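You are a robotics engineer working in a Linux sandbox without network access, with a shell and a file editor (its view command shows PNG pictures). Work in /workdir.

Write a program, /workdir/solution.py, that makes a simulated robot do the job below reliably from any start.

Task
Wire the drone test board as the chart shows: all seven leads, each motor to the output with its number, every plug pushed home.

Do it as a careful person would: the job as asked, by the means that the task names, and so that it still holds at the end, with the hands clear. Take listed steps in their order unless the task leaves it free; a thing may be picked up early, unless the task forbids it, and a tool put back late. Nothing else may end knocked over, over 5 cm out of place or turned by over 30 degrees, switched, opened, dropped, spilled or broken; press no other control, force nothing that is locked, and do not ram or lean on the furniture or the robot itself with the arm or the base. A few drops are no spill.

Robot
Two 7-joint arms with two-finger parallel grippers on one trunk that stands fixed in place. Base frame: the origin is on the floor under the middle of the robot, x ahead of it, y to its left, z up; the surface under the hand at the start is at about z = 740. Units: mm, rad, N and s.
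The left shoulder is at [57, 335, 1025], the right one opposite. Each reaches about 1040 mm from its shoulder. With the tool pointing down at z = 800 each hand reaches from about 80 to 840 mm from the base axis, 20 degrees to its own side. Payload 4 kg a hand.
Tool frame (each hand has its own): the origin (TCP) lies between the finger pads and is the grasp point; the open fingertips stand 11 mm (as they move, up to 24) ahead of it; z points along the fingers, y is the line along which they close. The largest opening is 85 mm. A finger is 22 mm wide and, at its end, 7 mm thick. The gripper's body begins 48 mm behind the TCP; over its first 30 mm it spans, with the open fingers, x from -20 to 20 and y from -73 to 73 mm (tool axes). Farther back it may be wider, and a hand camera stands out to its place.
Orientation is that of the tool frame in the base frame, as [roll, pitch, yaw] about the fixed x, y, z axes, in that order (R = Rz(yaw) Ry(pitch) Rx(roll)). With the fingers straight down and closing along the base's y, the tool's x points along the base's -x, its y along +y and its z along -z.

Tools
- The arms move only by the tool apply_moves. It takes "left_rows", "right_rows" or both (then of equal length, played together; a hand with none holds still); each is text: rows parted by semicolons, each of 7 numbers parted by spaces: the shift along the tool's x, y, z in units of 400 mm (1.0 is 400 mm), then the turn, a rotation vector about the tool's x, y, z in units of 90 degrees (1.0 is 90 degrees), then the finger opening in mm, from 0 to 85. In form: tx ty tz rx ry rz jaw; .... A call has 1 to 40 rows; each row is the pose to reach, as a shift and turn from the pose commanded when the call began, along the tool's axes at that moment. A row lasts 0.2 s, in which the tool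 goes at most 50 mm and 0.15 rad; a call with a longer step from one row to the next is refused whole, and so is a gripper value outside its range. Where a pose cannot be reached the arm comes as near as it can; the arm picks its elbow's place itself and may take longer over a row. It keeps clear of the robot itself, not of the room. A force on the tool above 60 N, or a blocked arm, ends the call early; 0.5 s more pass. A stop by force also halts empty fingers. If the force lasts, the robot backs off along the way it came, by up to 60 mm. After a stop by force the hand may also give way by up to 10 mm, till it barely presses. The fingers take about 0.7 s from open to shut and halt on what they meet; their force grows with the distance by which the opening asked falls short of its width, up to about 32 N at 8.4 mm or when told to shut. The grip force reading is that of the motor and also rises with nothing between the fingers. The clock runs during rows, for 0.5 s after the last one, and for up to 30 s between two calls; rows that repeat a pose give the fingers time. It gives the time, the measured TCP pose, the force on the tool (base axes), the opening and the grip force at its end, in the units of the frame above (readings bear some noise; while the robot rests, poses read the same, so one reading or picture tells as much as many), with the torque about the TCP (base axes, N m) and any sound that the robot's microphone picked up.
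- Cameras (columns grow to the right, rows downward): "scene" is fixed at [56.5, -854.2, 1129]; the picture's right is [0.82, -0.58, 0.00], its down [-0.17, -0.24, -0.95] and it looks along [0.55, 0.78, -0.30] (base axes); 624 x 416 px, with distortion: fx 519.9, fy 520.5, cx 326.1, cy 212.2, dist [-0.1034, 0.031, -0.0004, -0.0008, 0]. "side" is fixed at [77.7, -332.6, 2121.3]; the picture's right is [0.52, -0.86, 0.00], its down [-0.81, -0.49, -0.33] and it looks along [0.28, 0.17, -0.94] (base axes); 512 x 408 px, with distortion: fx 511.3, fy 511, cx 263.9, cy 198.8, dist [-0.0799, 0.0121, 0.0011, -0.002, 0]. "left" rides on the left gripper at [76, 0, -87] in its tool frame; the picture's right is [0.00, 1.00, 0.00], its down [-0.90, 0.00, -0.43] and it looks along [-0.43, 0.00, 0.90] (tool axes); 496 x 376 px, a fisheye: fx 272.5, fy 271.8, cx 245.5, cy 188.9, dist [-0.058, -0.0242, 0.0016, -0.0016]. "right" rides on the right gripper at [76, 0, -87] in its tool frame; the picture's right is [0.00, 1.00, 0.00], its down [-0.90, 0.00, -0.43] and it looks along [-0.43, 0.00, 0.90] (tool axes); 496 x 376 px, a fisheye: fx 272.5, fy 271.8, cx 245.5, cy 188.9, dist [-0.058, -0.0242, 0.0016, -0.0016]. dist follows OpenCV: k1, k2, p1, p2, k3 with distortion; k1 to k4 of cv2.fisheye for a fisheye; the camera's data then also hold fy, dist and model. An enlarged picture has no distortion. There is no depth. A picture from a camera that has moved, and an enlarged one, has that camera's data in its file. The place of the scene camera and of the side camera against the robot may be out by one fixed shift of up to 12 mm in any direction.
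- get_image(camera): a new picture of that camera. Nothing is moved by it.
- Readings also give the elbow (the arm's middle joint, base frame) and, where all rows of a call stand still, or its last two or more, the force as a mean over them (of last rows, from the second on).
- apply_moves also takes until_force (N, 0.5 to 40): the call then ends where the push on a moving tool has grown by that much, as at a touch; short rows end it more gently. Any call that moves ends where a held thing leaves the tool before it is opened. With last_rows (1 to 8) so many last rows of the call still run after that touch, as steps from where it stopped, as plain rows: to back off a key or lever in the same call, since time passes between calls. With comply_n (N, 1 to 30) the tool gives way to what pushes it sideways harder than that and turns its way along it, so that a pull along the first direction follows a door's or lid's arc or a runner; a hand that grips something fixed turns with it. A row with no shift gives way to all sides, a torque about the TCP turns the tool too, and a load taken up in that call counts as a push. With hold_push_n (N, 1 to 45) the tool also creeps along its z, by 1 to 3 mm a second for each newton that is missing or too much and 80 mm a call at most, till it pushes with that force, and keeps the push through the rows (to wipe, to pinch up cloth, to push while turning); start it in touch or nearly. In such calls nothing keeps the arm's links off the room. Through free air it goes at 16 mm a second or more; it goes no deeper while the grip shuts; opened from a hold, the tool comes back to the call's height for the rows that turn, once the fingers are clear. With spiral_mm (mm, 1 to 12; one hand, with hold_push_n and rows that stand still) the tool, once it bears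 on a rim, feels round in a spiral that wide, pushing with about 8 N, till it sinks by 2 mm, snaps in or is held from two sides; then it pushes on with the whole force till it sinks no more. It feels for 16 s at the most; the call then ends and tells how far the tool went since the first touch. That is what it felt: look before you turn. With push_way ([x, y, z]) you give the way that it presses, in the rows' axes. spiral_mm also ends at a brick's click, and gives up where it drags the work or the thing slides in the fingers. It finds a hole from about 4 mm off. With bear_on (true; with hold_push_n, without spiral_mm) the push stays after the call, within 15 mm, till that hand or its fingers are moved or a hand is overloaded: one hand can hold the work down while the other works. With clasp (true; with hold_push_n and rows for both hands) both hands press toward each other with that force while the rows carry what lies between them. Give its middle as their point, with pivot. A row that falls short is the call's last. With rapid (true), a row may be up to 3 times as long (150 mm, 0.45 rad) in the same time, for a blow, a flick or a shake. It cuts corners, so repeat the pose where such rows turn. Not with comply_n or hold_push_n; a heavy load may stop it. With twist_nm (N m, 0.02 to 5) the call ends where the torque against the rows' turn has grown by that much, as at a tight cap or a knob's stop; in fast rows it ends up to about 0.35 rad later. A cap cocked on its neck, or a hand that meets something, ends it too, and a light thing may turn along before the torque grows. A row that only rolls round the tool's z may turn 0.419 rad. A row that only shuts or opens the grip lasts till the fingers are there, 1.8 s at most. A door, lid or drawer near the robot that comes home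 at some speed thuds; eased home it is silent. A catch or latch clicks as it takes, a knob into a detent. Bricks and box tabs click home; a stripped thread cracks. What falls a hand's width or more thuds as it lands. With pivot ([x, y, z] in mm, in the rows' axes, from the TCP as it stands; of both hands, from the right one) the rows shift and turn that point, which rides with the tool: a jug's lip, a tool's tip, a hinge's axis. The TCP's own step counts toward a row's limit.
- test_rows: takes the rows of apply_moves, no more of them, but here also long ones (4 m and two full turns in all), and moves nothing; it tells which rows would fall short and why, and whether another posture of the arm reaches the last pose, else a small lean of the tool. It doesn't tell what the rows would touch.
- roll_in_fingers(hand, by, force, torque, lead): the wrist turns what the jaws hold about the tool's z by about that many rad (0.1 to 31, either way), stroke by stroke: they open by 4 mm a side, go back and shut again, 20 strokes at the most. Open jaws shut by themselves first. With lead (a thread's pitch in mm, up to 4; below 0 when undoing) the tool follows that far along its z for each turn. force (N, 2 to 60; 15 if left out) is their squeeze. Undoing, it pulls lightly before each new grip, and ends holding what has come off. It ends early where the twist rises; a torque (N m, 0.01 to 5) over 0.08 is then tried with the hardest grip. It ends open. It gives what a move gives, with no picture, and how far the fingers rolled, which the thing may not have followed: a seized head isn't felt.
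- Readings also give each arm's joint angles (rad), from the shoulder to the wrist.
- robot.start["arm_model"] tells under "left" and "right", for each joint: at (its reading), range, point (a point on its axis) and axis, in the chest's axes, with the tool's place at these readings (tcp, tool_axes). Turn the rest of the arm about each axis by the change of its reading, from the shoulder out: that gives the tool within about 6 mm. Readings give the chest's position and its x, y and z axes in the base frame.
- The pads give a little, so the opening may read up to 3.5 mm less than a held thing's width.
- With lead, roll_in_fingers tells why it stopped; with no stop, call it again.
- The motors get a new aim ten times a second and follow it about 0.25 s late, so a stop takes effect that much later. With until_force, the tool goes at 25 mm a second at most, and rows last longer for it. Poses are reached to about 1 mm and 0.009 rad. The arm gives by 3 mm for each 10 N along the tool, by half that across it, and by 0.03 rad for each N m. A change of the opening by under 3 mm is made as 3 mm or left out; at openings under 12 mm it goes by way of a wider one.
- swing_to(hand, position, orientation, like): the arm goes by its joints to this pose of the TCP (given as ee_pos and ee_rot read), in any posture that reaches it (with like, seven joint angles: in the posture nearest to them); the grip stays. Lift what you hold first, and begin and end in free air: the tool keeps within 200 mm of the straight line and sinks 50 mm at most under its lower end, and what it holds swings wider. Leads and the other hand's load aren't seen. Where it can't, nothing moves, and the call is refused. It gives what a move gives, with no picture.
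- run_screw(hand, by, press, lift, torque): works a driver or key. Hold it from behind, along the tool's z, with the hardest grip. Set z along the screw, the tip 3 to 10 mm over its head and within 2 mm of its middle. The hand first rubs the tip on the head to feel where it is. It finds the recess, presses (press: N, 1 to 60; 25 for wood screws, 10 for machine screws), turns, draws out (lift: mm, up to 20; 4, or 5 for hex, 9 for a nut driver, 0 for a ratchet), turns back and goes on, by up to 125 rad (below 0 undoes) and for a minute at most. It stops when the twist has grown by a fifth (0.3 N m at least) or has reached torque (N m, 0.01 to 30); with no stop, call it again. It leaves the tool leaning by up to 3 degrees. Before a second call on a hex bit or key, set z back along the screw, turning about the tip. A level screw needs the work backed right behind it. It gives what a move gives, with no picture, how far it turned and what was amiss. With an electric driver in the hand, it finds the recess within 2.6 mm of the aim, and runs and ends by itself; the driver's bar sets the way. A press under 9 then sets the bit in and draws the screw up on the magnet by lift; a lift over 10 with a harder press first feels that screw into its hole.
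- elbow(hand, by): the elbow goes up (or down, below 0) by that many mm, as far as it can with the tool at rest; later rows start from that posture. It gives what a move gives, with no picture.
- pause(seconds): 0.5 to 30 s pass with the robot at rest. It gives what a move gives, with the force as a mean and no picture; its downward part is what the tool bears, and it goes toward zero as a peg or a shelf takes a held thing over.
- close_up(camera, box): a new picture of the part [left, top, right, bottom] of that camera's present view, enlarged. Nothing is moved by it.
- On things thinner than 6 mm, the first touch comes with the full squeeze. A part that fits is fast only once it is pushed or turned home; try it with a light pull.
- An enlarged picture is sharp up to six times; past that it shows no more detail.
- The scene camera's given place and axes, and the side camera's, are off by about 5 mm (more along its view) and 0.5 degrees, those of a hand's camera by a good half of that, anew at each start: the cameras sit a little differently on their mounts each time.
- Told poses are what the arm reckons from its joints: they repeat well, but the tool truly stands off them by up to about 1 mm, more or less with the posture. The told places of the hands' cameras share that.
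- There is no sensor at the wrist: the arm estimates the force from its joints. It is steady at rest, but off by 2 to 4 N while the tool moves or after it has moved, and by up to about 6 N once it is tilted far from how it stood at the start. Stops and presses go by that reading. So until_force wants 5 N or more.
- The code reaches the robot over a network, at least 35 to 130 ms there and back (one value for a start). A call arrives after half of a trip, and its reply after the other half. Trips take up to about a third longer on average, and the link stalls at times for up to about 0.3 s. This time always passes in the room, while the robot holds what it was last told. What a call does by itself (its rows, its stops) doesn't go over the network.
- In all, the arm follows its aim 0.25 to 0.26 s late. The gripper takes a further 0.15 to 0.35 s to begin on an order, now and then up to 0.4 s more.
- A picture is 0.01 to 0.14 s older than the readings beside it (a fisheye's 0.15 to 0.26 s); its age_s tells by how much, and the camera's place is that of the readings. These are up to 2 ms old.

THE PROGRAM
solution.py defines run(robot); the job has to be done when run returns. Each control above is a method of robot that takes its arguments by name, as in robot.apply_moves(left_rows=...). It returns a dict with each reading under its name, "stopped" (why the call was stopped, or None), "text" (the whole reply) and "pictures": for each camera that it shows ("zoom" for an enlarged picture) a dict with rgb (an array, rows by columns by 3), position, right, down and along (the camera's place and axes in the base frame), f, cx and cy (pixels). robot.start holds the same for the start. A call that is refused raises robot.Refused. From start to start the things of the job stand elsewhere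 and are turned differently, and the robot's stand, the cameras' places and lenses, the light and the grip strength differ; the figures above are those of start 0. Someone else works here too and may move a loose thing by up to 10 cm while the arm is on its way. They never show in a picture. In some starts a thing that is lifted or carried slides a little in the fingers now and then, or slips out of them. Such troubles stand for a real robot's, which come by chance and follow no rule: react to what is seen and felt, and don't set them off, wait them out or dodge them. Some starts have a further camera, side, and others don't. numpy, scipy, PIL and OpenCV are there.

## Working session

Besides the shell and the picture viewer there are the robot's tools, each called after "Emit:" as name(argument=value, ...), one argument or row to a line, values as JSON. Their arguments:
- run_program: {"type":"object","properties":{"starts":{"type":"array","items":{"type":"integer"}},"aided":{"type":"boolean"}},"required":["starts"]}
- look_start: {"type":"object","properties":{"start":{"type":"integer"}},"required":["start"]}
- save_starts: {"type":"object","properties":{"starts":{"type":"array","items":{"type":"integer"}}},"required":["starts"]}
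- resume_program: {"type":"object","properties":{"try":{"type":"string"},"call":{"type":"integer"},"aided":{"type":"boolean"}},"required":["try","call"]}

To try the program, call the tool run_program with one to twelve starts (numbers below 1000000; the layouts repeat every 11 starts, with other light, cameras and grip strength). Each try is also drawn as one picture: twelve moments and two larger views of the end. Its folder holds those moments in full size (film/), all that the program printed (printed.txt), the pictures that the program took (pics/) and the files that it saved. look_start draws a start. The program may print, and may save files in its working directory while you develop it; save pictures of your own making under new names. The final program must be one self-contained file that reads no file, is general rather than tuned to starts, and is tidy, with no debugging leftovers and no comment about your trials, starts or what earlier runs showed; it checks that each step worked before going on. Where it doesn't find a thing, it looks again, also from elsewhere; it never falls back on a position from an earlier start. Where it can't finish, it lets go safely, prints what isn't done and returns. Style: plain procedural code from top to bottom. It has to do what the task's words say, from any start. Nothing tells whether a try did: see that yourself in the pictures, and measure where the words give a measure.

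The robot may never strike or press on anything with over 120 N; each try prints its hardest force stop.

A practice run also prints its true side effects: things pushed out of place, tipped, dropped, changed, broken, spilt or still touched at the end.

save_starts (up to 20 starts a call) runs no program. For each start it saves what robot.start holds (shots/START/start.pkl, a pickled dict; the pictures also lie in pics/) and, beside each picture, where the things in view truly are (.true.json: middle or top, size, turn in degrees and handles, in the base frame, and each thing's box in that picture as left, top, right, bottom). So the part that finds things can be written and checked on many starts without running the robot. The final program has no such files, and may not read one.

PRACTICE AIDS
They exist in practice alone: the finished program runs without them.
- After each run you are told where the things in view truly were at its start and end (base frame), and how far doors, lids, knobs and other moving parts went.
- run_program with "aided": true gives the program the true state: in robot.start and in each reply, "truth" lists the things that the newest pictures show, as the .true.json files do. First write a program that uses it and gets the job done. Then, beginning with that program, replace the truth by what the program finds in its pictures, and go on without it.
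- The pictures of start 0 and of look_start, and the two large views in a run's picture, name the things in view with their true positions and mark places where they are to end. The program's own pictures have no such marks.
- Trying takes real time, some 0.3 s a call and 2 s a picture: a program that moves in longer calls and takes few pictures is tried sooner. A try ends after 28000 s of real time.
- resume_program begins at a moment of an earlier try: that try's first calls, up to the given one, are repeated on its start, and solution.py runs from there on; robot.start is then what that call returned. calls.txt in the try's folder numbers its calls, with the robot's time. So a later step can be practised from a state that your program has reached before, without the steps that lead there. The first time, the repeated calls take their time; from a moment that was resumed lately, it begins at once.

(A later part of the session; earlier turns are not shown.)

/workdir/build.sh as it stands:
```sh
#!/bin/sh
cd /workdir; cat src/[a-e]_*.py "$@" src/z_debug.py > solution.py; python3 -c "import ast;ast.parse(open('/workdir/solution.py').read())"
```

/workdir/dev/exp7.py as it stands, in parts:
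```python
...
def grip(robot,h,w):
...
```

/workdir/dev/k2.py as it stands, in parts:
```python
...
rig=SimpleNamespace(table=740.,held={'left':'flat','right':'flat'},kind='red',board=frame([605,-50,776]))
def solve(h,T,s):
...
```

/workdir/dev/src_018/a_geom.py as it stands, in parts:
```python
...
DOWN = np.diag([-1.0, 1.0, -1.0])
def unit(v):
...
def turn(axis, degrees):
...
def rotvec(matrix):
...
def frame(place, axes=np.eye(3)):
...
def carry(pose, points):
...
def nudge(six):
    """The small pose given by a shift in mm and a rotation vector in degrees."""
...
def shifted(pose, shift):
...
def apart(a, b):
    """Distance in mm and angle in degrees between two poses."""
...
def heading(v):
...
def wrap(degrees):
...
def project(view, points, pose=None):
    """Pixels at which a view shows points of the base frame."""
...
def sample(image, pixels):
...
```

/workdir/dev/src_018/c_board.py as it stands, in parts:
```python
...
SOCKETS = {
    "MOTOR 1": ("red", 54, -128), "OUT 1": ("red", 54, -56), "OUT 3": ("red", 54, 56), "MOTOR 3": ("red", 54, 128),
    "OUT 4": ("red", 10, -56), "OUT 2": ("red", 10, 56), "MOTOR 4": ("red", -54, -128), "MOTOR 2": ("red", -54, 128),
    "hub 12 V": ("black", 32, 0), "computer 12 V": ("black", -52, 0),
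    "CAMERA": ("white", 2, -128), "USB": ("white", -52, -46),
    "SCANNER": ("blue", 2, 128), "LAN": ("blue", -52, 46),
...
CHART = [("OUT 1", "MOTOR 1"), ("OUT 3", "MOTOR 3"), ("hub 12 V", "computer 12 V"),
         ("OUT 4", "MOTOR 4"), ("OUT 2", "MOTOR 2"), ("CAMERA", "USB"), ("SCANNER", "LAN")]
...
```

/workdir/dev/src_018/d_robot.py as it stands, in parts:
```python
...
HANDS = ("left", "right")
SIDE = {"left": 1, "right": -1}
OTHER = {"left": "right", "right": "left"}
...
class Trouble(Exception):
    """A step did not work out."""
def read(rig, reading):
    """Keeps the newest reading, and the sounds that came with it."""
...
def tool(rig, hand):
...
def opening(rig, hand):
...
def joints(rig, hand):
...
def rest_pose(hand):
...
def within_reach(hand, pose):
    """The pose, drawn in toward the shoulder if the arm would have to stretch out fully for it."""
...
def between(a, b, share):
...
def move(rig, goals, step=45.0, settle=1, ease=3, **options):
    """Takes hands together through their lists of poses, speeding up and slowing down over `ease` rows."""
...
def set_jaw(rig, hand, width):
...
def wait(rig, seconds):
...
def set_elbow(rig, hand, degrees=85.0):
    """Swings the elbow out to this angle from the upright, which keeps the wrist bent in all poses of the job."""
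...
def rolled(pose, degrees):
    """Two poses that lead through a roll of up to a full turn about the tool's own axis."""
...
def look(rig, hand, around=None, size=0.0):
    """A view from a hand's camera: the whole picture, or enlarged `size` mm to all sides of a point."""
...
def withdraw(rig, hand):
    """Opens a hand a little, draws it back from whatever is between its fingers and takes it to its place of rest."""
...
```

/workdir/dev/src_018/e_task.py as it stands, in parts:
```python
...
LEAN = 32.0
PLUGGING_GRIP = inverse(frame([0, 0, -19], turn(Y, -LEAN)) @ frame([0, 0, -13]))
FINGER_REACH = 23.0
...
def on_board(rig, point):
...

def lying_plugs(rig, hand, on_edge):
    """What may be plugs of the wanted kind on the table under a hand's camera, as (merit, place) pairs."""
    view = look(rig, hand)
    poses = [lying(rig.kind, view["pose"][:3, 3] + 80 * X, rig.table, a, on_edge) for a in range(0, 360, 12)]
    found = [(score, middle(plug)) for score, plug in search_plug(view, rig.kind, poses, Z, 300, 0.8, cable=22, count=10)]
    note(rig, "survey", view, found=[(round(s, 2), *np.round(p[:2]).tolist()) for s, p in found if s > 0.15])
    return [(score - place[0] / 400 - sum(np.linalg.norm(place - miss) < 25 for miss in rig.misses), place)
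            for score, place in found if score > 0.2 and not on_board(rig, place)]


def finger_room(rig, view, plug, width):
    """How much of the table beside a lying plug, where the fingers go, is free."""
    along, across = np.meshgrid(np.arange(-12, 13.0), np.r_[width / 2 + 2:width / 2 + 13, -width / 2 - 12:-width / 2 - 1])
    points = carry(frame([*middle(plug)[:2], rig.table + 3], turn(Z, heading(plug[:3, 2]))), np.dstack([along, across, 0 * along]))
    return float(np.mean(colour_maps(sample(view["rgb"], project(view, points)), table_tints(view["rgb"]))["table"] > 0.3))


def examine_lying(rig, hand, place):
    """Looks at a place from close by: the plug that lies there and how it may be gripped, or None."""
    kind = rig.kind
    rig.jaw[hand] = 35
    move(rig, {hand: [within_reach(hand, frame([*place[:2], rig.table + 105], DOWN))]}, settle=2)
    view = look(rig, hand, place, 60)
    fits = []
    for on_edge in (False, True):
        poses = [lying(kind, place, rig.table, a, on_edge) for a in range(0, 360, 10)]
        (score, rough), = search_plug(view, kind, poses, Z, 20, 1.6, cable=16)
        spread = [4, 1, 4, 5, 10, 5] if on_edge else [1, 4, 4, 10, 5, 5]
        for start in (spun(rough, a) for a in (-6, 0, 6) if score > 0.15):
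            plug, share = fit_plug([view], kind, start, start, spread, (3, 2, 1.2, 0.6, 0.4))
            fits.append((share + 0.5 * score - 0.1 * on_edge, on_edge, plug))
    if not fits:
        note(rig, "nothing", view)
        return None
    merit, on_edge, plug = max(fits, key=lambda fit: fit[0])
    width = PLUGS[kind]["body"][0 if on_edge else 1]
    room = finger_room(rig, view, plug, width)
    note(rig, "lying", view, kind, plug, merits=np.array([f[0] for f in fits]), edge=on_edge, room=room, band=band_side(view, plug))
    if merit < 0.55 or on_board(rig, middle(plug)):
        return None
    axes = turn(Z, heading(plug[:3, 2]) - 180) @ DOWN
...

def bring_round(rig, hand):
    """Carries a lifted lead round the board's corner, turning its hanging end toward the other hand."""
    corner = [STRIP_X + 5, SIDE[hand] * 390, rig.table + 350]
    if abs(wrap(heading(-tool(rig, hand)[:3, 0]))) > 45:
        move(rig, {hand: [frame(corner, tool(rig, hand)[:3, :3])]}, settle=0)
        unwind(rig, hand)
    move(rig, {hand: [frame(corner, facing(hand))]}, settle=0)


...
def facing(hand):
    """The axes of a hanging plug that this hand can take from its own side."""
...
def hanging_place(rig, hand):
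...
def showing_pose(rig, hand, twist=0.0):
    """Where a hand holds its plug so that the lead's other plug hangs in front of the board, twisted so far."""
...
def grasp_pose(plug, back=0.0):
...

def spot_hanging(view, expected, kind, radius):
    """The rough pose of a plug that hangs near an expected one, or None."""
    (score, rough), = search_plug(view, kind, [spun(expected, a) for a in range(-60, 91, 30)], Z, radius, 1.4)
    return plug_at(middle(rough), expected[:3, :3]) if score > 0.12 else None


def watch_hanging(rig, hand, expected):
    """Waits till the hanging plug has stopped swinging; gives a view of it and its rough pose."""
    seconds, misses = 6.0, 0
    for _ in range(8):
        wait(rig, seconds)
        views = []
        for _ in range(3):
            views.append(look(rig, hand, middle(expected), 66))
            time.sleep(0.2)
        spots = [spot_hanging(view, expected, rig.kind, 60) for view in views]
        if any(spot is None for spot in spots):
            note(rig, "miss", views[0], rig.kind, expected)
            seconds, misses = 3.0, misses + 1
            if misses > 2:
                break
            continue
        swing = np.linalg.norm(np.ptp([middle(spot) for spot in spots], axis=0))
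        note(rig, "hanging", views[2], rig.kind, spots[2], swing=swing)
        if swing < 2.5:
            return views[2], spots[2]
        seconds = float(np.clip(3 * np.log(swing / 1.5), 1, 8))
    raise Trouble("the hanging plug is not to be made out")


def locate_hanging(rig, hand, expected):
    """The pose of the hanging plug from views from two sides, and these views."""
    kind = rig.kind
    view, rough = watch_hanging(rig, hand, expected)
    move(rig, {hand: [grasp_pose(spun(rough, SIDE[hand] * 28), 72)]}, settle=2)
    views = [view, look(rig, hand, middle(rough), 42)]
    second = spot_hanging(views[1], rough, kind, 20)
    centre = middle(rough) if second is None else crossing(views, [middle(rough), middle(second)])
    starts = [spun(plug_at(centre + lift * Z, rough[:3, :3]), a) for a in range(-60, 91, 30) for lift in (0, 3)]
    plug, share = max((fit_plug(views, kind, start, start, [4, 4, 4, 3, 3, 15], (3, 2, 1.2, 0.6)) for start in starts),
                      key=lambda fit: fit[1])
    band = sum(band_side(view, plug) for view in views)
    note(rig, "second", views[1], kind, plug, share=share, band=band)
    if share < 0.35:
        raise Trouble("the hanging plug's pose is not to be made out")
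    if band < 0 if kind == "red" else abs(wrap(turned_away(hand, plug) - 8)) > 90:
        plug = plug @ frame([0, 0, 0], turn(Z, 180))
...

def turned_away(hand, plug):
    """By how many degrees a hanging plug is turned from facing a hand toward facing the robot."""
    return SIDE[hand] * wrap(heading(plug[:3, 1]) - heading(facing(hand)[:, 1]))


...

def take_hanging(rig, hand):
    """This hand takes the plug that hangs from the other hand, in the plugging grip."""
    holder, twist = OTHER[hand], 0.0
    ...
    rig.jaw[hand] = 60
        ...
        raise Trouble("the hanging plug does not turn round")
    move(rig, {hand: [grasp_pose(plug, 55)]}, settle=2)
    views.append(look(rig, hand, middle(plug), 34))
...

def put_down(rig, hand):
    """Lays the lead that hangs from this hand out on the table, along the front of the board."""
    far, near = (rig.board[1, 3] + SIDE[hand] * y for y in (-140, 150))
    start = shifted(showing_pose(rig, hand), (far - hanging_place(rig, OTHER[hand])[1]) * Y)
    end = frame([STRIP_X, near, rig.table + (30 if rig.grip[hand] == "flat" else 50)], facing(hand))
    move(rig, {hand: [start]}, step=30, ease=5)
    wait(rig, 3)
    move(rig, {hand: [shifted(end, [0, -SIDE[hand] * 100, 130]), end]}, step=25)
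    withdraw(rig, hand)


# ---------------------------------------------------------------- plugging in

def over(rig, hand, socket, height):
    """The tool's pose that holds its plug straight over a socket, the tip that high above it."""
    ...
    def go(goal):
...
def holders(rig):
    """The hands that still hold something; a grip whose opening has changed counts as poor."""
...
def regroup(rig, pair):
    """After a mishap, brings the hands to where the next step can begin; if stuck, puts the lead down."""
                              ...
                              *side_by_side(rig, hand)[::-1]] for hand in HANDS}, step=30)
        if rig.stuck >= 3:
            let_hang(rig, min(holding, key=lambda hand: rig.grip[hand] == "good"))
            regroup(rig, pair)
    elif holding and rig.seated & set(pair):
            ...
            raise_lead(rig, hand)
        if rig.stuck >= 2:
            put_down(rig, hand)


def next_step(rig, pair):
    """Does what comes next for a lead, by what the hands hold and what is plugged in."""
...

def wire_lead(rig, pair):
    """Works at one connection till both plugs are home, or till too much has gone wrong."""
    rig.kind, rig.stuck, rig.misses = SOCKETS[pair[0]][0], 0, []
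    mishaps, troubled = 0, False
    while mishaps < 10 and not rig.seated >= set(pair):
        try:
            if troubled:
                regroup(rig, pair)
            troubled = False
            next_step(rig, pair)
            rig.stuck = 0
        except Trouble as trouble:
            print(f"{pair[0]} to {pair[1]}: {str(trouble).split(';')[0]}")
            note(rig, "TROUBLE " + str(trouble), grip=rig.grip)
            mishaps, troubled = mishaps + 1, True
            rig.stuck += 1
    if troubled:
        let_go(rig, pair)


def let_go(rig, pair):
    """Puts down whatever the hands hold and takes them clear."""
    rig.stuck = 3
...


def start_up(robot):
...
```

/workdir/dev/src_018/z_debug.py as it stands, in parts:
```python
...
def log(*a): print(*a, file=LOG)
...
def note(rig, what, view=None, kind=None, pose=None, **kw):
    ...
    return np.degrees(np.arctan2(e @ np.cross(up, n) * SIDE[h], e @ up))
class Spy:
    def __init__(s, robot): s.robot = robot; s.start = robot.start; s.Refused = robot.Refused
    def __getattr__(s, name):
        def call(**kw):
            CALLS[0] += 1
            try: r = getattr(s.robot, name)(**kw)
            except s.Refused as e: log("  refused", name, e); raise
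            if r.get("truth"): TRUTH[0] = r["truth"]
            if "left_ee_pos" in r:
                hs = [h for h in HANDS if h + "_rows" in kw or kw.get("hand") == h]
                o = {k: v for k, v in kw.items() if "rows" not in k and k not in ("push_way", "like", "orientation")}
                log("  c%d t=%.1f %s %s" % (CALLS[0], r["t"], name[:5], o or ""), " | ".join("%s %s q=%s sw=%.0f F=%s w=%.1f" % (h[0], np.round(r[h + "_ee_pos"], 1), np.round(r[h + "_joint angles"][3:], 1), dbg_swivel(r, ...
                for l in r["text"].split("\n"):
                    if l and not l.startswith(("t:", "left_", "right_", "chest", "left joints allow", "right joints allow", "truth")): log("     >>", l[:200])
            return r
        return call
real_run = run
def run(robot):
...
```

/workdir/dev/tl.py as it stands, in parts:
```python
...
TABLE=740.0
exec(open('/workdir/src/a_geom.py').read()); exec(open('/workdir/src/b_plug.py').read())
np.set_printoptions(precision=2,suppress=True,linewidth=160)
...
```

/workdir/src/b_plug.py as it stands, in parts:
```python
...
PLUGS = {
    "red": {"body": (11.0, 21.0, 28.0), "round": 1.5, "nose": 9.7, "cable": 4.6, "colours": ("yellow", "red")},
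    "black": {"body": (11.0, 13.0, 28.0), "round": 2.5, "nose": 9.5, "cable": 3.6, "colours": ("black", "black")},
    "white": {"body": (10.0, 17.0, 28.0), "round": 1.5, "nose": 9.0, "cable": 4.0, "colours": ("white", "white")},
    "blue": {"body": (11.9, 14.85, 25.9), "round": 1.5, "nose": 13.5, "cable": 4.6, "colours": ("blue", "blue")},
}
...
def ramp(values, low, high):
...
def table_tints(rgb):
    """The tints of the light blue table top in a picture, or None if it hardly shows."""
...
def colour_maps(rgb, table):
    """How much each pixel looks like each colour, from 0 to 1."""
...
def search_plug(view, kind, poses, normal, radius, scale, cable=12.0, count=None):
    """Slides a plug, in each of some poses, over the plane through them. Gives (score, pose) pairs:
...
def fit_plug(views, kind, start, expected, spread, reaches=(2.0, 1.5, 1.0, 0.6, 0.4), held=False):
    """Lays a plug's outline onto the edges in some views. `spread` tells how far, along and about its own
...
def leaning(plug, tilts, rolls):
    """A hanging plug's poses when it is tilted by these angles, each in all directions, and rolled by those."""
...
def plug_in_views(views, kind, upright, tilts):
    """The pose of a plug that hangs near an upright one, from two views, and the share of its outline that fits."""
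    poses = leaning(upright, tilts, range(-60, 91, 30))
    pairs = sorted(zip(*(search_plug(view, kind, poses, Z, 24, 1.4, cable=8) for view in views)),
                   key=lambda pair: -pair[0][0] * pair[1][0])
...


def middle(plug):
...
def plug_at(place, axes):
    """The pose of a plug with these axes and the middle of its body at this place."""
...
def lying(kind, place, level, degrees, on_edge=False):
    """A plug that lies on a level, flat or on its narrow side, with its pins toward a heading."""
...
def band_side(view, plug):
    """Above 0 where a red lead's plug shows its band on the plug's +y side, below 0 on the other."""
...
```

```bash
cd /workdir && python3 - <<'E'
s=open('src/b_plug.py').read()
s=s.replace('search_plug(view, kind, poses, Z, 24, 1.4, cable=8)','search_plug(view, kind, poses, Z, 32, 1.2, cable=8)')
open('src/b_plug.py','w').write(s)

s=open('src/e_task.py').read()
def swap(a,b,new):
    global s
    i=s.index(a); j=s.index(b,i); s=s[:i]+new+s[j:]

swap('def lying_plugs(','def bring_round(','''def lying_plugs(rig, hand, on_edge):
    """What may be plugs of the wanted kind on the table under a hand's camera, as (merit, place) pairs."""
    view = look(rig, hand)
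    poses = [lying(rig.kind, view["pose"][:3, 3] + 80 * X, rig.table, a, on_edge) for a in range(0, 360, 12)]
    found = [(score, middle(plug)) for score, plug in search_plug(view, rig.kind, poses, Z, 300, 0.8, cable=22, count=10)]
    note(rig, "survey", view, found=[(round(s, 2), *np.round(p[:2]).tolist()) for s, p in found if s > 0.15])
    return [(score - 0.25 * ramp(place[0], 560, 700) - 0.1 * sum(np.linalg.norm(place - old) < 20 for old in rig.visited), place)
            for score, place in found if score > 0.2 and not on_board(rig, place)]


def finger_room(rig, view, plug, width):
    """How much of the table is free where the fingers go, to the right and to the left of a lying plug."""
    spot = frame([*middle(plug)[:2], rig.table + 3], turn(Z, heading(plug[:3, 2])))
    along, across = np.meshgrid(np.arange(-12, 13.0), np.arange(2, 13.0) + width / 2)
    sides = [project(view, carry(spot, np.dstack([along, side * across, 0 * along]))) for side in (-1, 1)]
    return [np.mean(colour_maps(sample(view["rgb"], pixels), table_tints(view["rgb"]))["table"] > 0.3) for pixels in sides]


def examine_lying(rig, place):
    """Looks at a place from close by with the nearer hand: the plug that lies there and how to grip it, or None."""
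    kind, hand = rig.kind, "left" if place[1] > rig.board[1, 3] else "right"
    rig.visited.append(place)
    rig.jaw[hand] = 35
    move(rig, {hand: [above(rig, hand, place, 225)], OTHER[hand]: [rest_pose(OTHER[hand])]}, settle=0)
    move(rig, {hand: [above(rig, hand, place, 105)]}, settle=2)
    view = look(rig, hand, place, 60)
    fits = []
    for on_edge in (False, True):
        poses = [lying(kind, place, rig.table, a, on_edge) for a in range(0, 360, 10)]
        (score, rough), = search_plug(view, kind, poses, Z, 20, 1.6, cable=16, count=1)
        spread = [4, 1, 4, 5, 10, 5] if on_edge else [1, 4, 4, 10, 5, 5]
        for start in (spun(rough, a) for a in (-6, 0, 6) if score > 0.15):
            plug, share = fit_plug([view], kind, start, start, spread, (3, 2, 1.2, 0.6, 0.4))
            fits.append((share + 0.5 * score - 0.1 * on_edge, on_edge, plug))
    merit, on_edge, plug = max(fits, key=lambda fit: fit[0], default=(0, False, None))
    note(rig, "lying", view, kind, plug, merits=np.array([f[0] for f in fits]), edge=on_edge, band=fits and band_side(view, plug))
    if merit < 0.55 or on_board(rig, middle(plug)):
        return None
    width = PLUGS[kind]["body"][0 if on_edge else 1]
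    right, left = finger_room(rig, view, plug, width)
    axes = turn(Z, heading(plug[:3, 2]) - 180) @ DOWN
    grasp = frame([*middle(plug)[:2], rig.table + FINGER_REACH + (2 if min(right, left) > 0.95 else 5.2)], axes)
    if apart(within_reach(hand, grasp), grasp)[0] > 0:
        return None
    return SimpleNamespace(hand=hand, grasp=grasp, width=width, free_side=axes[:, 1] * (1 if right > left else -1),
                           handy=kind != "red" or on_edge or band_side(view, plug) < 0)


def find_lead(rig):
    """A plug of the wanted kind on the table; of a red lead, if possible, the end whose band suits the hand-over."""
    seen, second_best = [], None
    for on_edge in (False, True):
        for x, y in ((505, 310), (440, 140), (600, 340), (450, 470)):
            rig.jaw.update(left=85, right=85)
            move(rig, {hand: [frame([x, SIDE[hand] * y, 965], DOWN)] for hand in HANDS})
            found = [pair for hand in HANDS for pair in lying_plugs(rig, hand, on_edge)]
            for _, place in sorted(found, key=lambda pair: -pair[0]):
                if any(np.linalg.norm(place - other) < 15 for other in seen):
                    continue
                seen.append(place)
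                plug = examine_lying(rig, place)
                if plug and plug.handy:
                    return plug
                second_best = place if plug and second_best is None else second_best
                move(rig, {hand: [above(rig, hand, tool(rig, hand)[:3, 3], 225)] for hand in HANDS}, settle=0)
        plug = second_best is not None and examine_lying(rig, second_best)
        if plug:
            return plug
    rig.stuck += 3
    raise Trouble(f"no {rig.kind} lead is to be seen")


def slide_clear(rig, plug):
    """With shut fingertips on top of it, slides a plug away from what keeps a finger from going down beside it."""
    hand = plug.hand
    move(rig, {hand: [shifted(plug.grasp, 30 * Z)]}, settle=0)
    set_jaw(rig, hand, 0)
    move(rig, {hand: [plug.grasp]}, step=3, until_force=6)
    aside = shifted(tool(rig, hand), 25 * plug.free_side)
    move(rig, {hand: [aside, shifted(aside, 30 * Z)]}, step=8)


def pick_up(rig):
    """Finds a lead on the table and lifts it by one plug."""
    plug = find_lead(rig)
    hand, grasp = plug.hand, plug.grasp
    rig.jaw[hand] = plug.width + 12
    wrist = np.degrees(joints(rig, hand)[6])
    roll = np.degrees(rotvec(tool(rig, hand)[:3, :3].T @ grasp[:3, :3])[2])
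    roll = SIDE[hand] * (wrap(wrist + SIDE[hand] * roll) - wrist)
    halfway = rolled(frame([*grasp[:2, 3], tool(rig, hand)[2, 3] - 20], tool(rig, hand)[:3, :3]), roll)[0]
    move(rig, {hand: [within_reach(hand, halfway), shifted(grasp, 40 * Z), shifted(grasp, 16 * Z)]})
    move(rig, {hand: [grasp]}, step=8, until_force=8)
    if rig.reading["stopped"] and tool(rig, hand)[2, 3] > rig.table + FINGER_REACH + 7.5:
        slide_clear(rig, plug)
        raise Trouble("the fingers had no room beside the plug")
    if not 8 < set_jaw(rig, hand, 0) < PLUGS[rig.kind]["body"][1] + 5:
        raise Trouble("the fingers missed the plug")
    rig.grip[hand] = "flat"
    along_cable = -grasp[:3, 0] * [1, 1, 0]
    move(rig, {hand: [within_reach(hand, shifted(grasp, rise * Z + run * along_cable))
                      for rise, run in ((40, 0), (170, 60), (325, 70))]}, step=35, settle=0)
    bring_round(rig, hand)


''')
s=s.replace('''def lying_plugs(''','''def above(rig, hand, place, height):
    """The upright pose over a place at this height above the table, or the nearest that the arm reaches."""
    return within_reach(hand, frame([*place[:2], rig.table + height], DOWN))


def lying_plugs(''',1)

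swap('def spot_hanging(','def turned_away(','''def watch_hanging(rig, hand, expected):
    """Waits till the hanging plug has stopped swinging; gives a view of it and the place where it shows."""
    seconds, misses = 6.0, 0
    for _ in range(8):
        wait(rig, seconds)
        views = []
        for _ in range(3):
            views.append(look(rig, hand, middle(expected), 85))
            time.sleep(0.2)
        score, rough = max(search_plug(views[0], rig.kind, leaning(expected, (0, 25, 50), (0, 60, 120)), Z, 95, 1.0, cable=8),
                           key=lambda found: found[0])
        places = [middle(search_plug(view, rig.kind, [rough], Z, 40, 1.4, cable=8)[0][1]) for view in views]
        swing = np.linalg.norm(np.ptp(places, axis=0))
        note(rig, "hanging", views[0], rig.kind, rough, swing=swing, score=score)
        if score > 0.22 and swing < 2.5:
            return views[2], places[2]
        misses += score <= 0.22
        if misses > 1:
            break
        seconds = float(np.clip(3 * np.log(swing / 1.5 + 0.1), 2, 8))
    raise Trouble("the hanging plug is not to be made out")


def locate_hanging(rig, hand, expected):
    """The pose of the hanging plug from views from two sides, and these views."""
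    view, place = watch_hanging(rig, hand, expected)
    upright = plug_at(place, expected[:3, :3])
    move(rig, {hand: [grasp_pose(spun(upright, SIDE[hand] * 28), 85)]}, settle=2)
    views = [view, look(rig, hand, place, 50)]
    plug, share = plug_in_views(views, rig.kind, upright, (0,))
    if share < 0.75:
        plug, share = plug_in_views(views, rig.kind, upright, (0, 16, 32, 48, 64, 80))
    band = sum(band_side(view, plug) for view in views)
    note(rig, "second", views[1], rig.kind, plug, share=share, band=band)
    if share < 0.5:
        raise Trouble("the hanging plug's pose is not to be made out")
    backwards = band < 0 if rig.kind == "red" else abs(wrap(turned_away(hand, plug) - 8)) > 90
    return plug @ frame([0, 0, 0], turn(Z, 180 * backwards)), views


''')

swap('def take_hanging(','    move(rig, {hand: [grasp_pose(plug, 55)]}','''def straighten(rig, hand, plug):
    """Takes hold of a plug that hangs askew from a bend in its cable, bends the cable back and lets go."""
    holder, upright = OTHER[hand], turn(Z, -SIDE[hand] * 10) @ facing(hand)
    x, y, z = upright.T @ plug[:3, 2]
    ahead, aside = np.degrees([np.arctan2(-x, z), np.arcsin(y)])
    lean = np.clip(48 + 0.6 * ahead, 25, 65)
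    before = upright @ turn(X, -np.clip(0.6 * aside, -25, 25)) @ turn(Y, -lean)
    after = upright @ turn(X, np.clip(0.3 * aside, -15, 15)) @ turn(Y, -np.clip(lean - 1.3 * ahead, 22, 70))
    axis = after @ unit(before.T @ plug[:3, 2] * [1, 0, 1])
    grasp = frame(middle(plug), before) @ frame([0, 0, -13])
    bent_back = frame(carry(plug, [0, 0, -51]) + 37 * axis, after) @ frame([0, 0, -13])
    rig.jaw[hand] = 60
    move(rig, {hand: [grasp @ frame([0, 0, -back]) for back in (70, 30, 0)]}, step=25)
    if set_jaw(rig, hand, 0) < 2:
        raise Trouble("the fingers missed the hanging plug")
    slack = tool(rig, holder)
    move(rig, {hand: [bent_back], holder: [shifted(slack, 20 * Z)]}, step=10)
    move(rig, {holder: [slack]}, step=10)
    set_jaw(rig, hand, 85)
    move(rig, {hand: [bent_back @ frame([0, 0, -60])]}, settle=0)


def take_hanging(rig, hand):
    """This hand takes the plug that hangs from the other hand, in the plugging grip."""
    holder, twist = OTHER[hand], 0.0
    expected = spun(plug_at(hanging_place(rig, hand), facing(hand)), SIDE[hand] * (0, -28, 20)[rig.stuck % 3])
    rig.jaw[hand] = 85
    for _ in range(6):
        move(rig, {holder: [showing_pose(rig, holder, twist)], hand: [grasp_pose(expected, 115)]}, step=35, ease=5)
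        set_elbow(rig, hand)
        plug, views = locate_hanging(rig, hand, expected)
        away = turned_away(hand, plug)
        ahead, aside = np.degrees(np.arcsin(-plug[2, :2]))
        note(rig, "pose", away=away, ahead=ahead, aside=aside)
        if not -42 < away < 55 and plug[2, 2] < -0.8:
            twist -= SIDE[hand] * (away - np.clip(away, -25, 40))
            if abs(twist) > (80 if rig.grip[holder] == "flat" else 35):
                rig.stuck += 3
                raise Trouble("the hanging plug faces the wrong way")
        elif -11 < ahead < 22 and abs(aside) < 22:
            break
        else:
            straighten(rig, hand, plug)
    else:
        raise Trouble("the hanging plug does not come to hang straight")
    rig.jaw[hand] = 60
''')

swap('def put_down(','# ---------------------------------------------------------------- plugging in','''def put_down(rig, hand):
    """Lays the lead that hangs from this hand out beside the board, trailing it away from the table's edge."""
    axes = turn(Z, 180) @ DOWN @ turn(Y, 0 if rig.grip[hand] == "flat" else 90 - LEAN)
    lane = rig.board[1, 3] + SIDE[hand] * 490
    path = [within_reach(hand, frame([x, lane, rig.table + z], axes) @ frame([0, 0, -13]))
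            for x, z in ((550, 330), (560, 275), (650, 228), (715, 140), (750, 22))]
    move(rig, {hand: [showing_pose(rig, hand), between(showing_pose(rig, hand), path[0], 0.5), path[0]]}, step=25, ease=5)
    wait(rig, 8)
    move(rig, {hand: path[1:]}, step=20)
    withdraw(rig, hand)


''')
s=s.replace('''        if rig.stuck >= 2:
            put_down(rig, hand)''','''        if rig.stuck >= 3:
            put_down(rig, hand)
            rig.stuck = 0''')
swap('def wire_lead(','def let_go(','''def wire_lead(rig, pair):
    """Works at one connection till both plugs are home, or till too much has gone wrong."""
    rig.kind, rig.stuck, rig.visited = SOCKETS[pair[0]][0], 0, []
    mishaps, troubled = 0, False
    while mishaps < 14 and rig.stuck < 8 and not rig.seated >= set(pair):
        state = None
        try:
            if troubled:
                regroup(rig, pair)
            troubled, state = False, (holders(rig), len(rig.seated))
            next_step(rig, pair)
            rig.stuck = 0
        except Trouble as trouble:
            print(f"{pair[0]} to {pair[1]}: {str(trouble).split(';')[0]}")
            note(rig, "TROUBLE " + str(trouble), grip=rig.grip, stuck=rig.stuck)
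            mishaps, troubled = mishaps + 1, True
            rig.stuck = rig.stuck + 1 if state in (None, (holders(rig), len(rig.seated))) else 0
    if troubled:
        let_go(rig, pair)


''')
open('src/e_task.py','w').write(s)
E
cat > dev/k9.py <<'E'
exec(open('/workdir/dev/k4.py').read().split("if __name__=='__main__':\n  for w")[0])
rig.grip={}
for h in HANDS:
  for g_ in ('flat','good'):
    rig.grip[h]=g_; sp=showing_pose(rig,h)
    axes = turn(Z, 180) @ DOWN @ turn(Y, 0 if g_=="flat" else 90 - LEAN)
    lane=-50+SIDE[h]*490
    P=[within_reach(h, frame([x, lane, 740 + z], axes) @ frame([0, 0, -13])) for x, z in ((550, 330), (560, 275), (650, 228), (715, 140), (750, 22))]
    print(h,g_,'toolz',axes[:,2],'toolx',axes[:,0],'plug axis',(P[-1]@PLUGGING_GRIP)[:3,2],apart(sp,P[0]))
    for s in (65,90):
      print('  ',s,' '.join('--' if q is None else str(q[3:]) for q in [solve(h,T,s) for T in [between(sp,P[0],t) for t in (0,.25,.5,.75)]+P]))
  for tw in (-35,0,35):
    rig.grip[h]='good'; print(h,'twist',tw,' '.join(str(None if q is None else q[3:]) for q in [solve(h,showing_pose(rig,h,tw),s) for s in (65,95,120)]))
  for tw in (-80,0,80):
    rig.grip[h]='flat'; print(h,'flat twist',tw,' '.join(str(None if q is None else q[3:]) for q in [solve(h,showing_pose(rig,h,tw),s) for s in (45,65,95)]))
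E
python3 dev/k9.py
```

```text
[[-3.1 -2.2 -3.1  0.  -3.1 -2.  -3.1]
 [ 3.1  2.2  3.1  2.5  3.1  2.   3.1]]
left flat toolz [ 0.  0. -1.] toolx [ 1. -0.  0.] plug axis [ 0.5 -0.  -0.8] (np.float64(384.6153923076922), np.float64(90.00000000000003))
   65 [ 1.2 -2.3 -1.8  0.3] [ 1.3 -2.3 -1.8  0.9] [ 1.3 -2.3 -1.8  1.5] [ 1.3 -2.3 -1.8  2.1] [ 1.1 -2.3 -1.8  2.8] [ 1.2 -2.2 -1.7  2.7] [ 0.9 -2.1 -1.7  2.8] [ 0.7 -2.1 -1.6  2.9] [ 0.6 -2.  -1.5  3. ]
   90 [ 1.3 -2.  -2.   0.1] [ 1.3 -2.1 -2.   0.7] [ 1.3 -2.1 -2.   1.3] [ 1.3 -2.  -2.   1.9] [ 1.1 -2.  -2.   2.6] [ 1.2 -1.9 -2.   2.6] [ 0.9 -1.8 -1.9  2.7] [ 0.7 -1.7 -1.8  2.9] [ 0.6 -1.6 -1.6  2.9]
left good toolz [ 0.8 -0.  -0.5] toolx [ 0.5 -0.   0.8] plug axis [ 1. -0.  0.] (np.float64(494.78992985431296), np.float64(73.25687683534443))
   65 [ 2.3 -0.1 -0.8 -0. ] [ 2.3 -0.6 -0.6  0.5] [ 2.3 -1.2 -0.5  1.1] [ 2.3 -1.4 -0.6  1.6] [ 2.2 -1.3 -0.7  1.9] [ 2.3 -1.  -0.8  1.7] [ 2.2 -0.9 -0.8  1.6] [ 2.  -0.6 -0.8  1.5] [ 1.9 -0.3 -0.8  1.4]
   90 [ 2.3 -0.4 -0.9  0.5] [ 2.3 -0.9 -0.9  0.9] [ 2.3 -1.3 -1.   1.3] [ 2.3 -1.4 -1.1  1.7] [ 2.2 -1.3 -1.1  2. ] [ 2.3 -1.1 -1.2  1.9] [ 2.1 -0.9 -1.2  1.9] [ 2.  -0.7 -1.1  1.9] [ 1.9 -0.4 -0.9  1.9]
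left twist -35 [ 1.8  2.4 -0.4 -2.3] [ 1.8 -2.4 -0.4  2.7] [ 1.8 -1.8 -0.7  2.3]
left twist 0 [ 2.3 -0.1 -0.8 -0. ] [ 2.3 -0.5 -0.9  0.6] [ 2.3 -0.6 -1.2  1. ]
left twist 35 [ 2.3 -0.6 -1.9 -0.1] [ 2.3 -0.4 -2.1  0.4] [ 2.3 -0.  -2.2  0.9]
left flat twist -80 [ 0.6 -2.5 -1.8  2.1] [ 0.6 -2.2 -1.9  2. ] [ 0.6 -1.7 -2.1  1.9]
left flat twist 0 [ 1.3 -2.5 -1.6  0.5] [ 1.2 -2.3 -1.8  0.3] [ 1.3 -2.  -2.1  0.1]
left flat twist 80 [ 1.3 -2.6 -1.6 -1.2] [ 1.3 -2.3 -1.8 -1.4] [ 1.3 -2.  -2.1 -1.6]
right flat toolz [ 0.  0. -1.] toolx [ 1. -0.  0.] plug axis [ 0.5 -0.  -0.8] (np.float64(481.5900746485542), np.float64(89.99999999999999))
   65 [ 1.2 -2.3 -1.8  0.3] [ 1.4 -2.3 -1.8  0.9] [ 1.3 -2.3 -1.8  1.6] [ 1.2 -2.3 -1.8  2.3] [ 1.  -2.2 -1.8  3. ] [ 1.1 -2.2 -1.7  3. ] [ 0.8 -2.1 -1.7  3.1] [ 0.5 -2.1 -1.7 -3.1] [ 0.4 -2.  -1.5 -3.1]
   90 [ 1.3 -2.  -2.   0.1] [ 1.4 -2.1 -2.   0.7] [ 1.3 -2.1 -2.   1.4] [ 1.2 -2.  -2.   2.1] [ 1.  -1.9 -2.1  2.9] [ 1.1 -1.9 -2.   2.8] [ 0.8 -1.7 -1.9  3. ] [ 0.5 -1.6 -1.8  3.1] [ 0.4 -1.6 -1.6 -3.1]
right good toolz [ 0.8 -0.  -0.5] toolx [ 0.5 -0.   0.8] plug axis [ 1. -0.  0.] (np.float64(594.5587427529363), np.float64(73.25687683534443))
   65 [ 2.3 -0.1 -0.8 -0. ] [ 2.3 -0.6 -0.5  0.5] [ 2.3 -1.3 -0.4  1.4] [ 2.2 -1.7 -0.4  2.1] [ 2.1 -1.6 -0.5  2.4] [ 2.2 -1.2 -0.5  2.1] [ 2.  -1.  -0.5  1.9] [ 1.9 -0.7 -0.5  1.7] [ 1.7 -0.3 -0.5  1.5]
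   90 [ 2.3 -0.4 -0.9  0.5] [ 2.3 -0.9 -0.8  1. ] [ 2.3 -1.4 -0.8  1.5] [ 2.2 -1.6 -0.9  2. ] [ 2.1 -1.5 -0.9  2.4] [ 2.2 -1.3 -0.9  2.3] [ 2.  -1.1 -0.9  2.2] [ 1.9 -0.8 -0.8  2.2] [ 1.7 -0.6 -0.7  2.1]
right twist -35 [ 2.3 -0.6 -1.9 -0.1] [ 2.3 -0.4 -2.1  0.4] [ 2.3 -0.  -2.2  0.9]
right twist 0 [ 2.3 -0.1 -0.8 -0. ] [ 2.3 -0.5 -0.9  0.6] [ 2.3 -0.6 -1.2  1. ]
right twist 35 [ 1.8  2.4 -0.4 -2.3] [ 1.8 -2.4 -0.4  2.7] [ 1.8 -1.8 -0.7  2.3]
right flat twist -80 [ 1.3 -2.6 -1.6 -1.2] [ 1.3 -2.3 -1.8 -1.4] [ 1.3 -2.  -2.1 -1.6]
right flat twist 0 [ 1.3 -2.5 -1.6  0.5] [ 1.2 -2.3 -1.8  0.3] [ 1.3 -2.  -2.1  0.1]
right flat twist 80 [ 0.6 -2.5 -1.8  2.1] [ 0.6 -2.2 -1.9  2. ] [ 0.6 -1.7 -2.1  1.9]
```

```bash
cd /workdir && python3 - <<'E'
s=open('src/e_task.py').read()
old=s[s.index('    axes = turn(Z, 180) @ DOWN @ turn(Y, 0 if'):s.index('    move(rig, {hand: [showing_pose(rig, hand), between(')]
new='''    lane = frame([450, rig.board[1, 3] + SIDE[hand] * 400, rig.table], turn(Z, SIDE[hand] * 25))
    axes = turn(Z, 180) @ DOWN @ turn(Y, 0 if rig.grip[hand] == "flat" else 90 - LEAN)
    path = [within_reach(hand, lane @ frame([run, 0, height], axes) @ frame([0, 0, -13]))
            for run, height in ((100, 330), (110, 275), (200, 228), (265, 140), (300, 20))]
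'''
s=s.replace(old,new).replace('(80 if rig.grip[holder] == "flat" else 35)','(80 if rig.grip[holder] == "flat" else 22)')
open('src/e_task.py','w').write(s)

s=open('src/z_debug.py').read()
s=s.replace('''        def call(**kw):
            CALLS[0] += 1
''','''        def call(**kw):
            if name == "apply_moves" and FAULT:
                hit = FAULT[0](kw)
                if hit:
                    h, k = hit; F = FAULT.pop(); log("INJECT", h, k)
                    for g in HANDS:
                        if g + "_rows" in kw:
                            rows = kw[g + "_rows"].split(";")[:k + 3]
                            if g == h: rows = rows[:k] + [" ".join(r.split()[:6] + ["40"]) for r in rows[k:]]
                            kw[g + "_rows"] = ";".join(rows)
                    call(**kw); call(**{h + "_rows": "0 0 0 0 0 0 40"}); r = dict(call(**{h + "_rows": "0 0 0 0 0 0 0"})); r["stopped"] = "injected: the held thing left the tool"
                    FAULT.append(F); return r
            CALLS[0] += 1
''')
s=s.replace('class Spy:','''FAULT = globals().get("FAULT", [])
class Spy:''')
open('src/z_debug.py','w').write(s)
E
cat > dev/fault.py <<'E'

# ======== fault injection (practice only)
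import inspect, random
PLAN = {}
def fault(kw):
    st = inspect.stack(0); names = [f.function for f in st]
    if "move" not in names or "wire_lead" not in names or any(n in names for n in ("press", "push_in", "regroup", "straighten", "unplug")): return None
    loc = st[names.index("wire_lead")].frame.f_locals; rig, pair = loc["rig"], loc["pair"]
    if "rng" not in PLAN: PLAN["rng"] = random.Random(int(rig.lens["left"]["rgb"].sum()) + SEED)
    rng = PLAN["rng"]
    if pair not in PLAN: PLAN[pair] = rng.choice(PHASES)
    hands = [h for h in HANDS if rig.grip[h] and h + "_rows" in kw and max(abs(float(v)) for v in kw[h + "_rows"].split(";")[-1].split()[:3]) > 0.1]
    if not hands: return None
    PLAN[pair] -= 1
    if PLAN[pair] != -1: return None
    h = rng.choice(hands); n = len(kw[h + "_rows"].split(";"))
    log("FAULT in", names[names.index("move") + 1], rig.kind, rig.grip)
    return h, rng.randrange(max(n - 3, 1))
FAULT = [fault]; SEED = 0; PHASES = list(range(10))
E
cat > dev/r4.py <<'E'

def run(robot):
    rig = start_up(robot)
    rig.board = nudge(np.array([604.5,-49.8,776.1,0,0,-0.2])); rig.table = 740.1
    rig.mount = {"left": nudge(np.array([0.6,-1.2,-5.6,0.2,-0.1,0.1])), "right": nudge(np.array([0.3,-0.9,-1.6,-0.2,0,0]))}
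    rig.seated = {"OUT 1", "MOTOR 1", "OUT 3", "MOTOR 3"}
    if opening(rig, "left") < 20: rig.grip["left"] = "good"; rig.held["left"] = PLUGGING_GRIP; rig.jaw["left"] = 0
    elif opening(rig, "right") < 20: rig.grip["right"] = "flat"; rig.jaw["right"] = 0
    wire_lead(rig, CHART[2])
E
./build.sh dev/r4.py && echo ok
```

```text
ok
```

Emit:
resume_program(
  try="018_start4",
  call=286,
  aided=true,
)

```text
start 4: the program ran to its end; ended at 770 s after 134 calls; force stops 0; side effects: none; picture: runs/019_start4/film.png
truly, at the start (base frame, mm): red power lead middle [548.0, 176.0, 743.0]; yellow power plug middle [404.0, 186.0, 745.0], turned -94.0 degrees; yellow power plug middle [691.0, 166.0, 745.0], turned -94.0 degrees; red power lead middle [646.0, -308.0, 743.0]; yellow power plug middle [507.0, -269.0, 745.0], turned -106.0 degrees; yellow power plug middle [785.0, -347.0, 745.0], turned -106.0 degrees; red power lead middle [567.0, 238.0, 743.0]; yellow power plug middle [423.0, 230.0, 745.0], turned -87.0 degrees; yellow power plug middle [711.0, 245.0, 745.0], turned -87.0 degrees; red power lead middle [554.0, -345.0, 743.0]; yellow power plug middle [410.0, -345.0, 745.0], turned -90.0 degrees; yellow power plug middle [698.0, -345.0, 745.0], turned -90.0 degrees; black barrel lead middle [567.0, 288.0, 743.0]; black barrel plug middle [423.0, 286.0, 745.0], turned -89.0 degrees; black barrel plug middle [711.0, 291.0, 745.0], turned -89.0 degrees; blue network lead middle [674.0, -434.0, 744.0]
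truly, at the end (base frame, mm): red power lead middle [677.0, 49.0, 862.0]; yellow power plug middle [659.0, 78.0, 789.0], turned 90.0 degrees; yellow power plug middle [658.0, 6.0, 789.0], turned 90.0 degrees; red power lead middle [646.0, -308.0, 743.0]; yellow power plug middle [507.0, -269.0, 745.0], turned -106.0 degrees; yellow power plug middle [785.0, -347.0, 745.0], turned -106.0 degrees; red power lead middle [567.0, 238.0, 743.0]; yellow power plug middle [423.0, 230.0, 745.0], turned -87.0 degrees; yellow power plug middle [711.0, 245.0, 745.0], turned -87.0 degrees; red power lead middle [674.0, -145.0, 865.0]; yellow power plug middle [659.0, -178.0, 789.0], turned 90.0 degrees; yellow power plug middle [659.0, -106.0, 789.0], turned 90.0 degrees; black barrel lead middle [603.0, -49.0, 863.0]; black barrel plug middle [637.0, -50.0, 789.0], turned -90.0 degrees; black barrel plug middle [553.0, -50.0, 789.0], turned -90.0 degrees; blue network lead middle [674.0, -434.0, 744.0]
hub 12 V to computer 12 V: the hanging plug faces the wrong way
```

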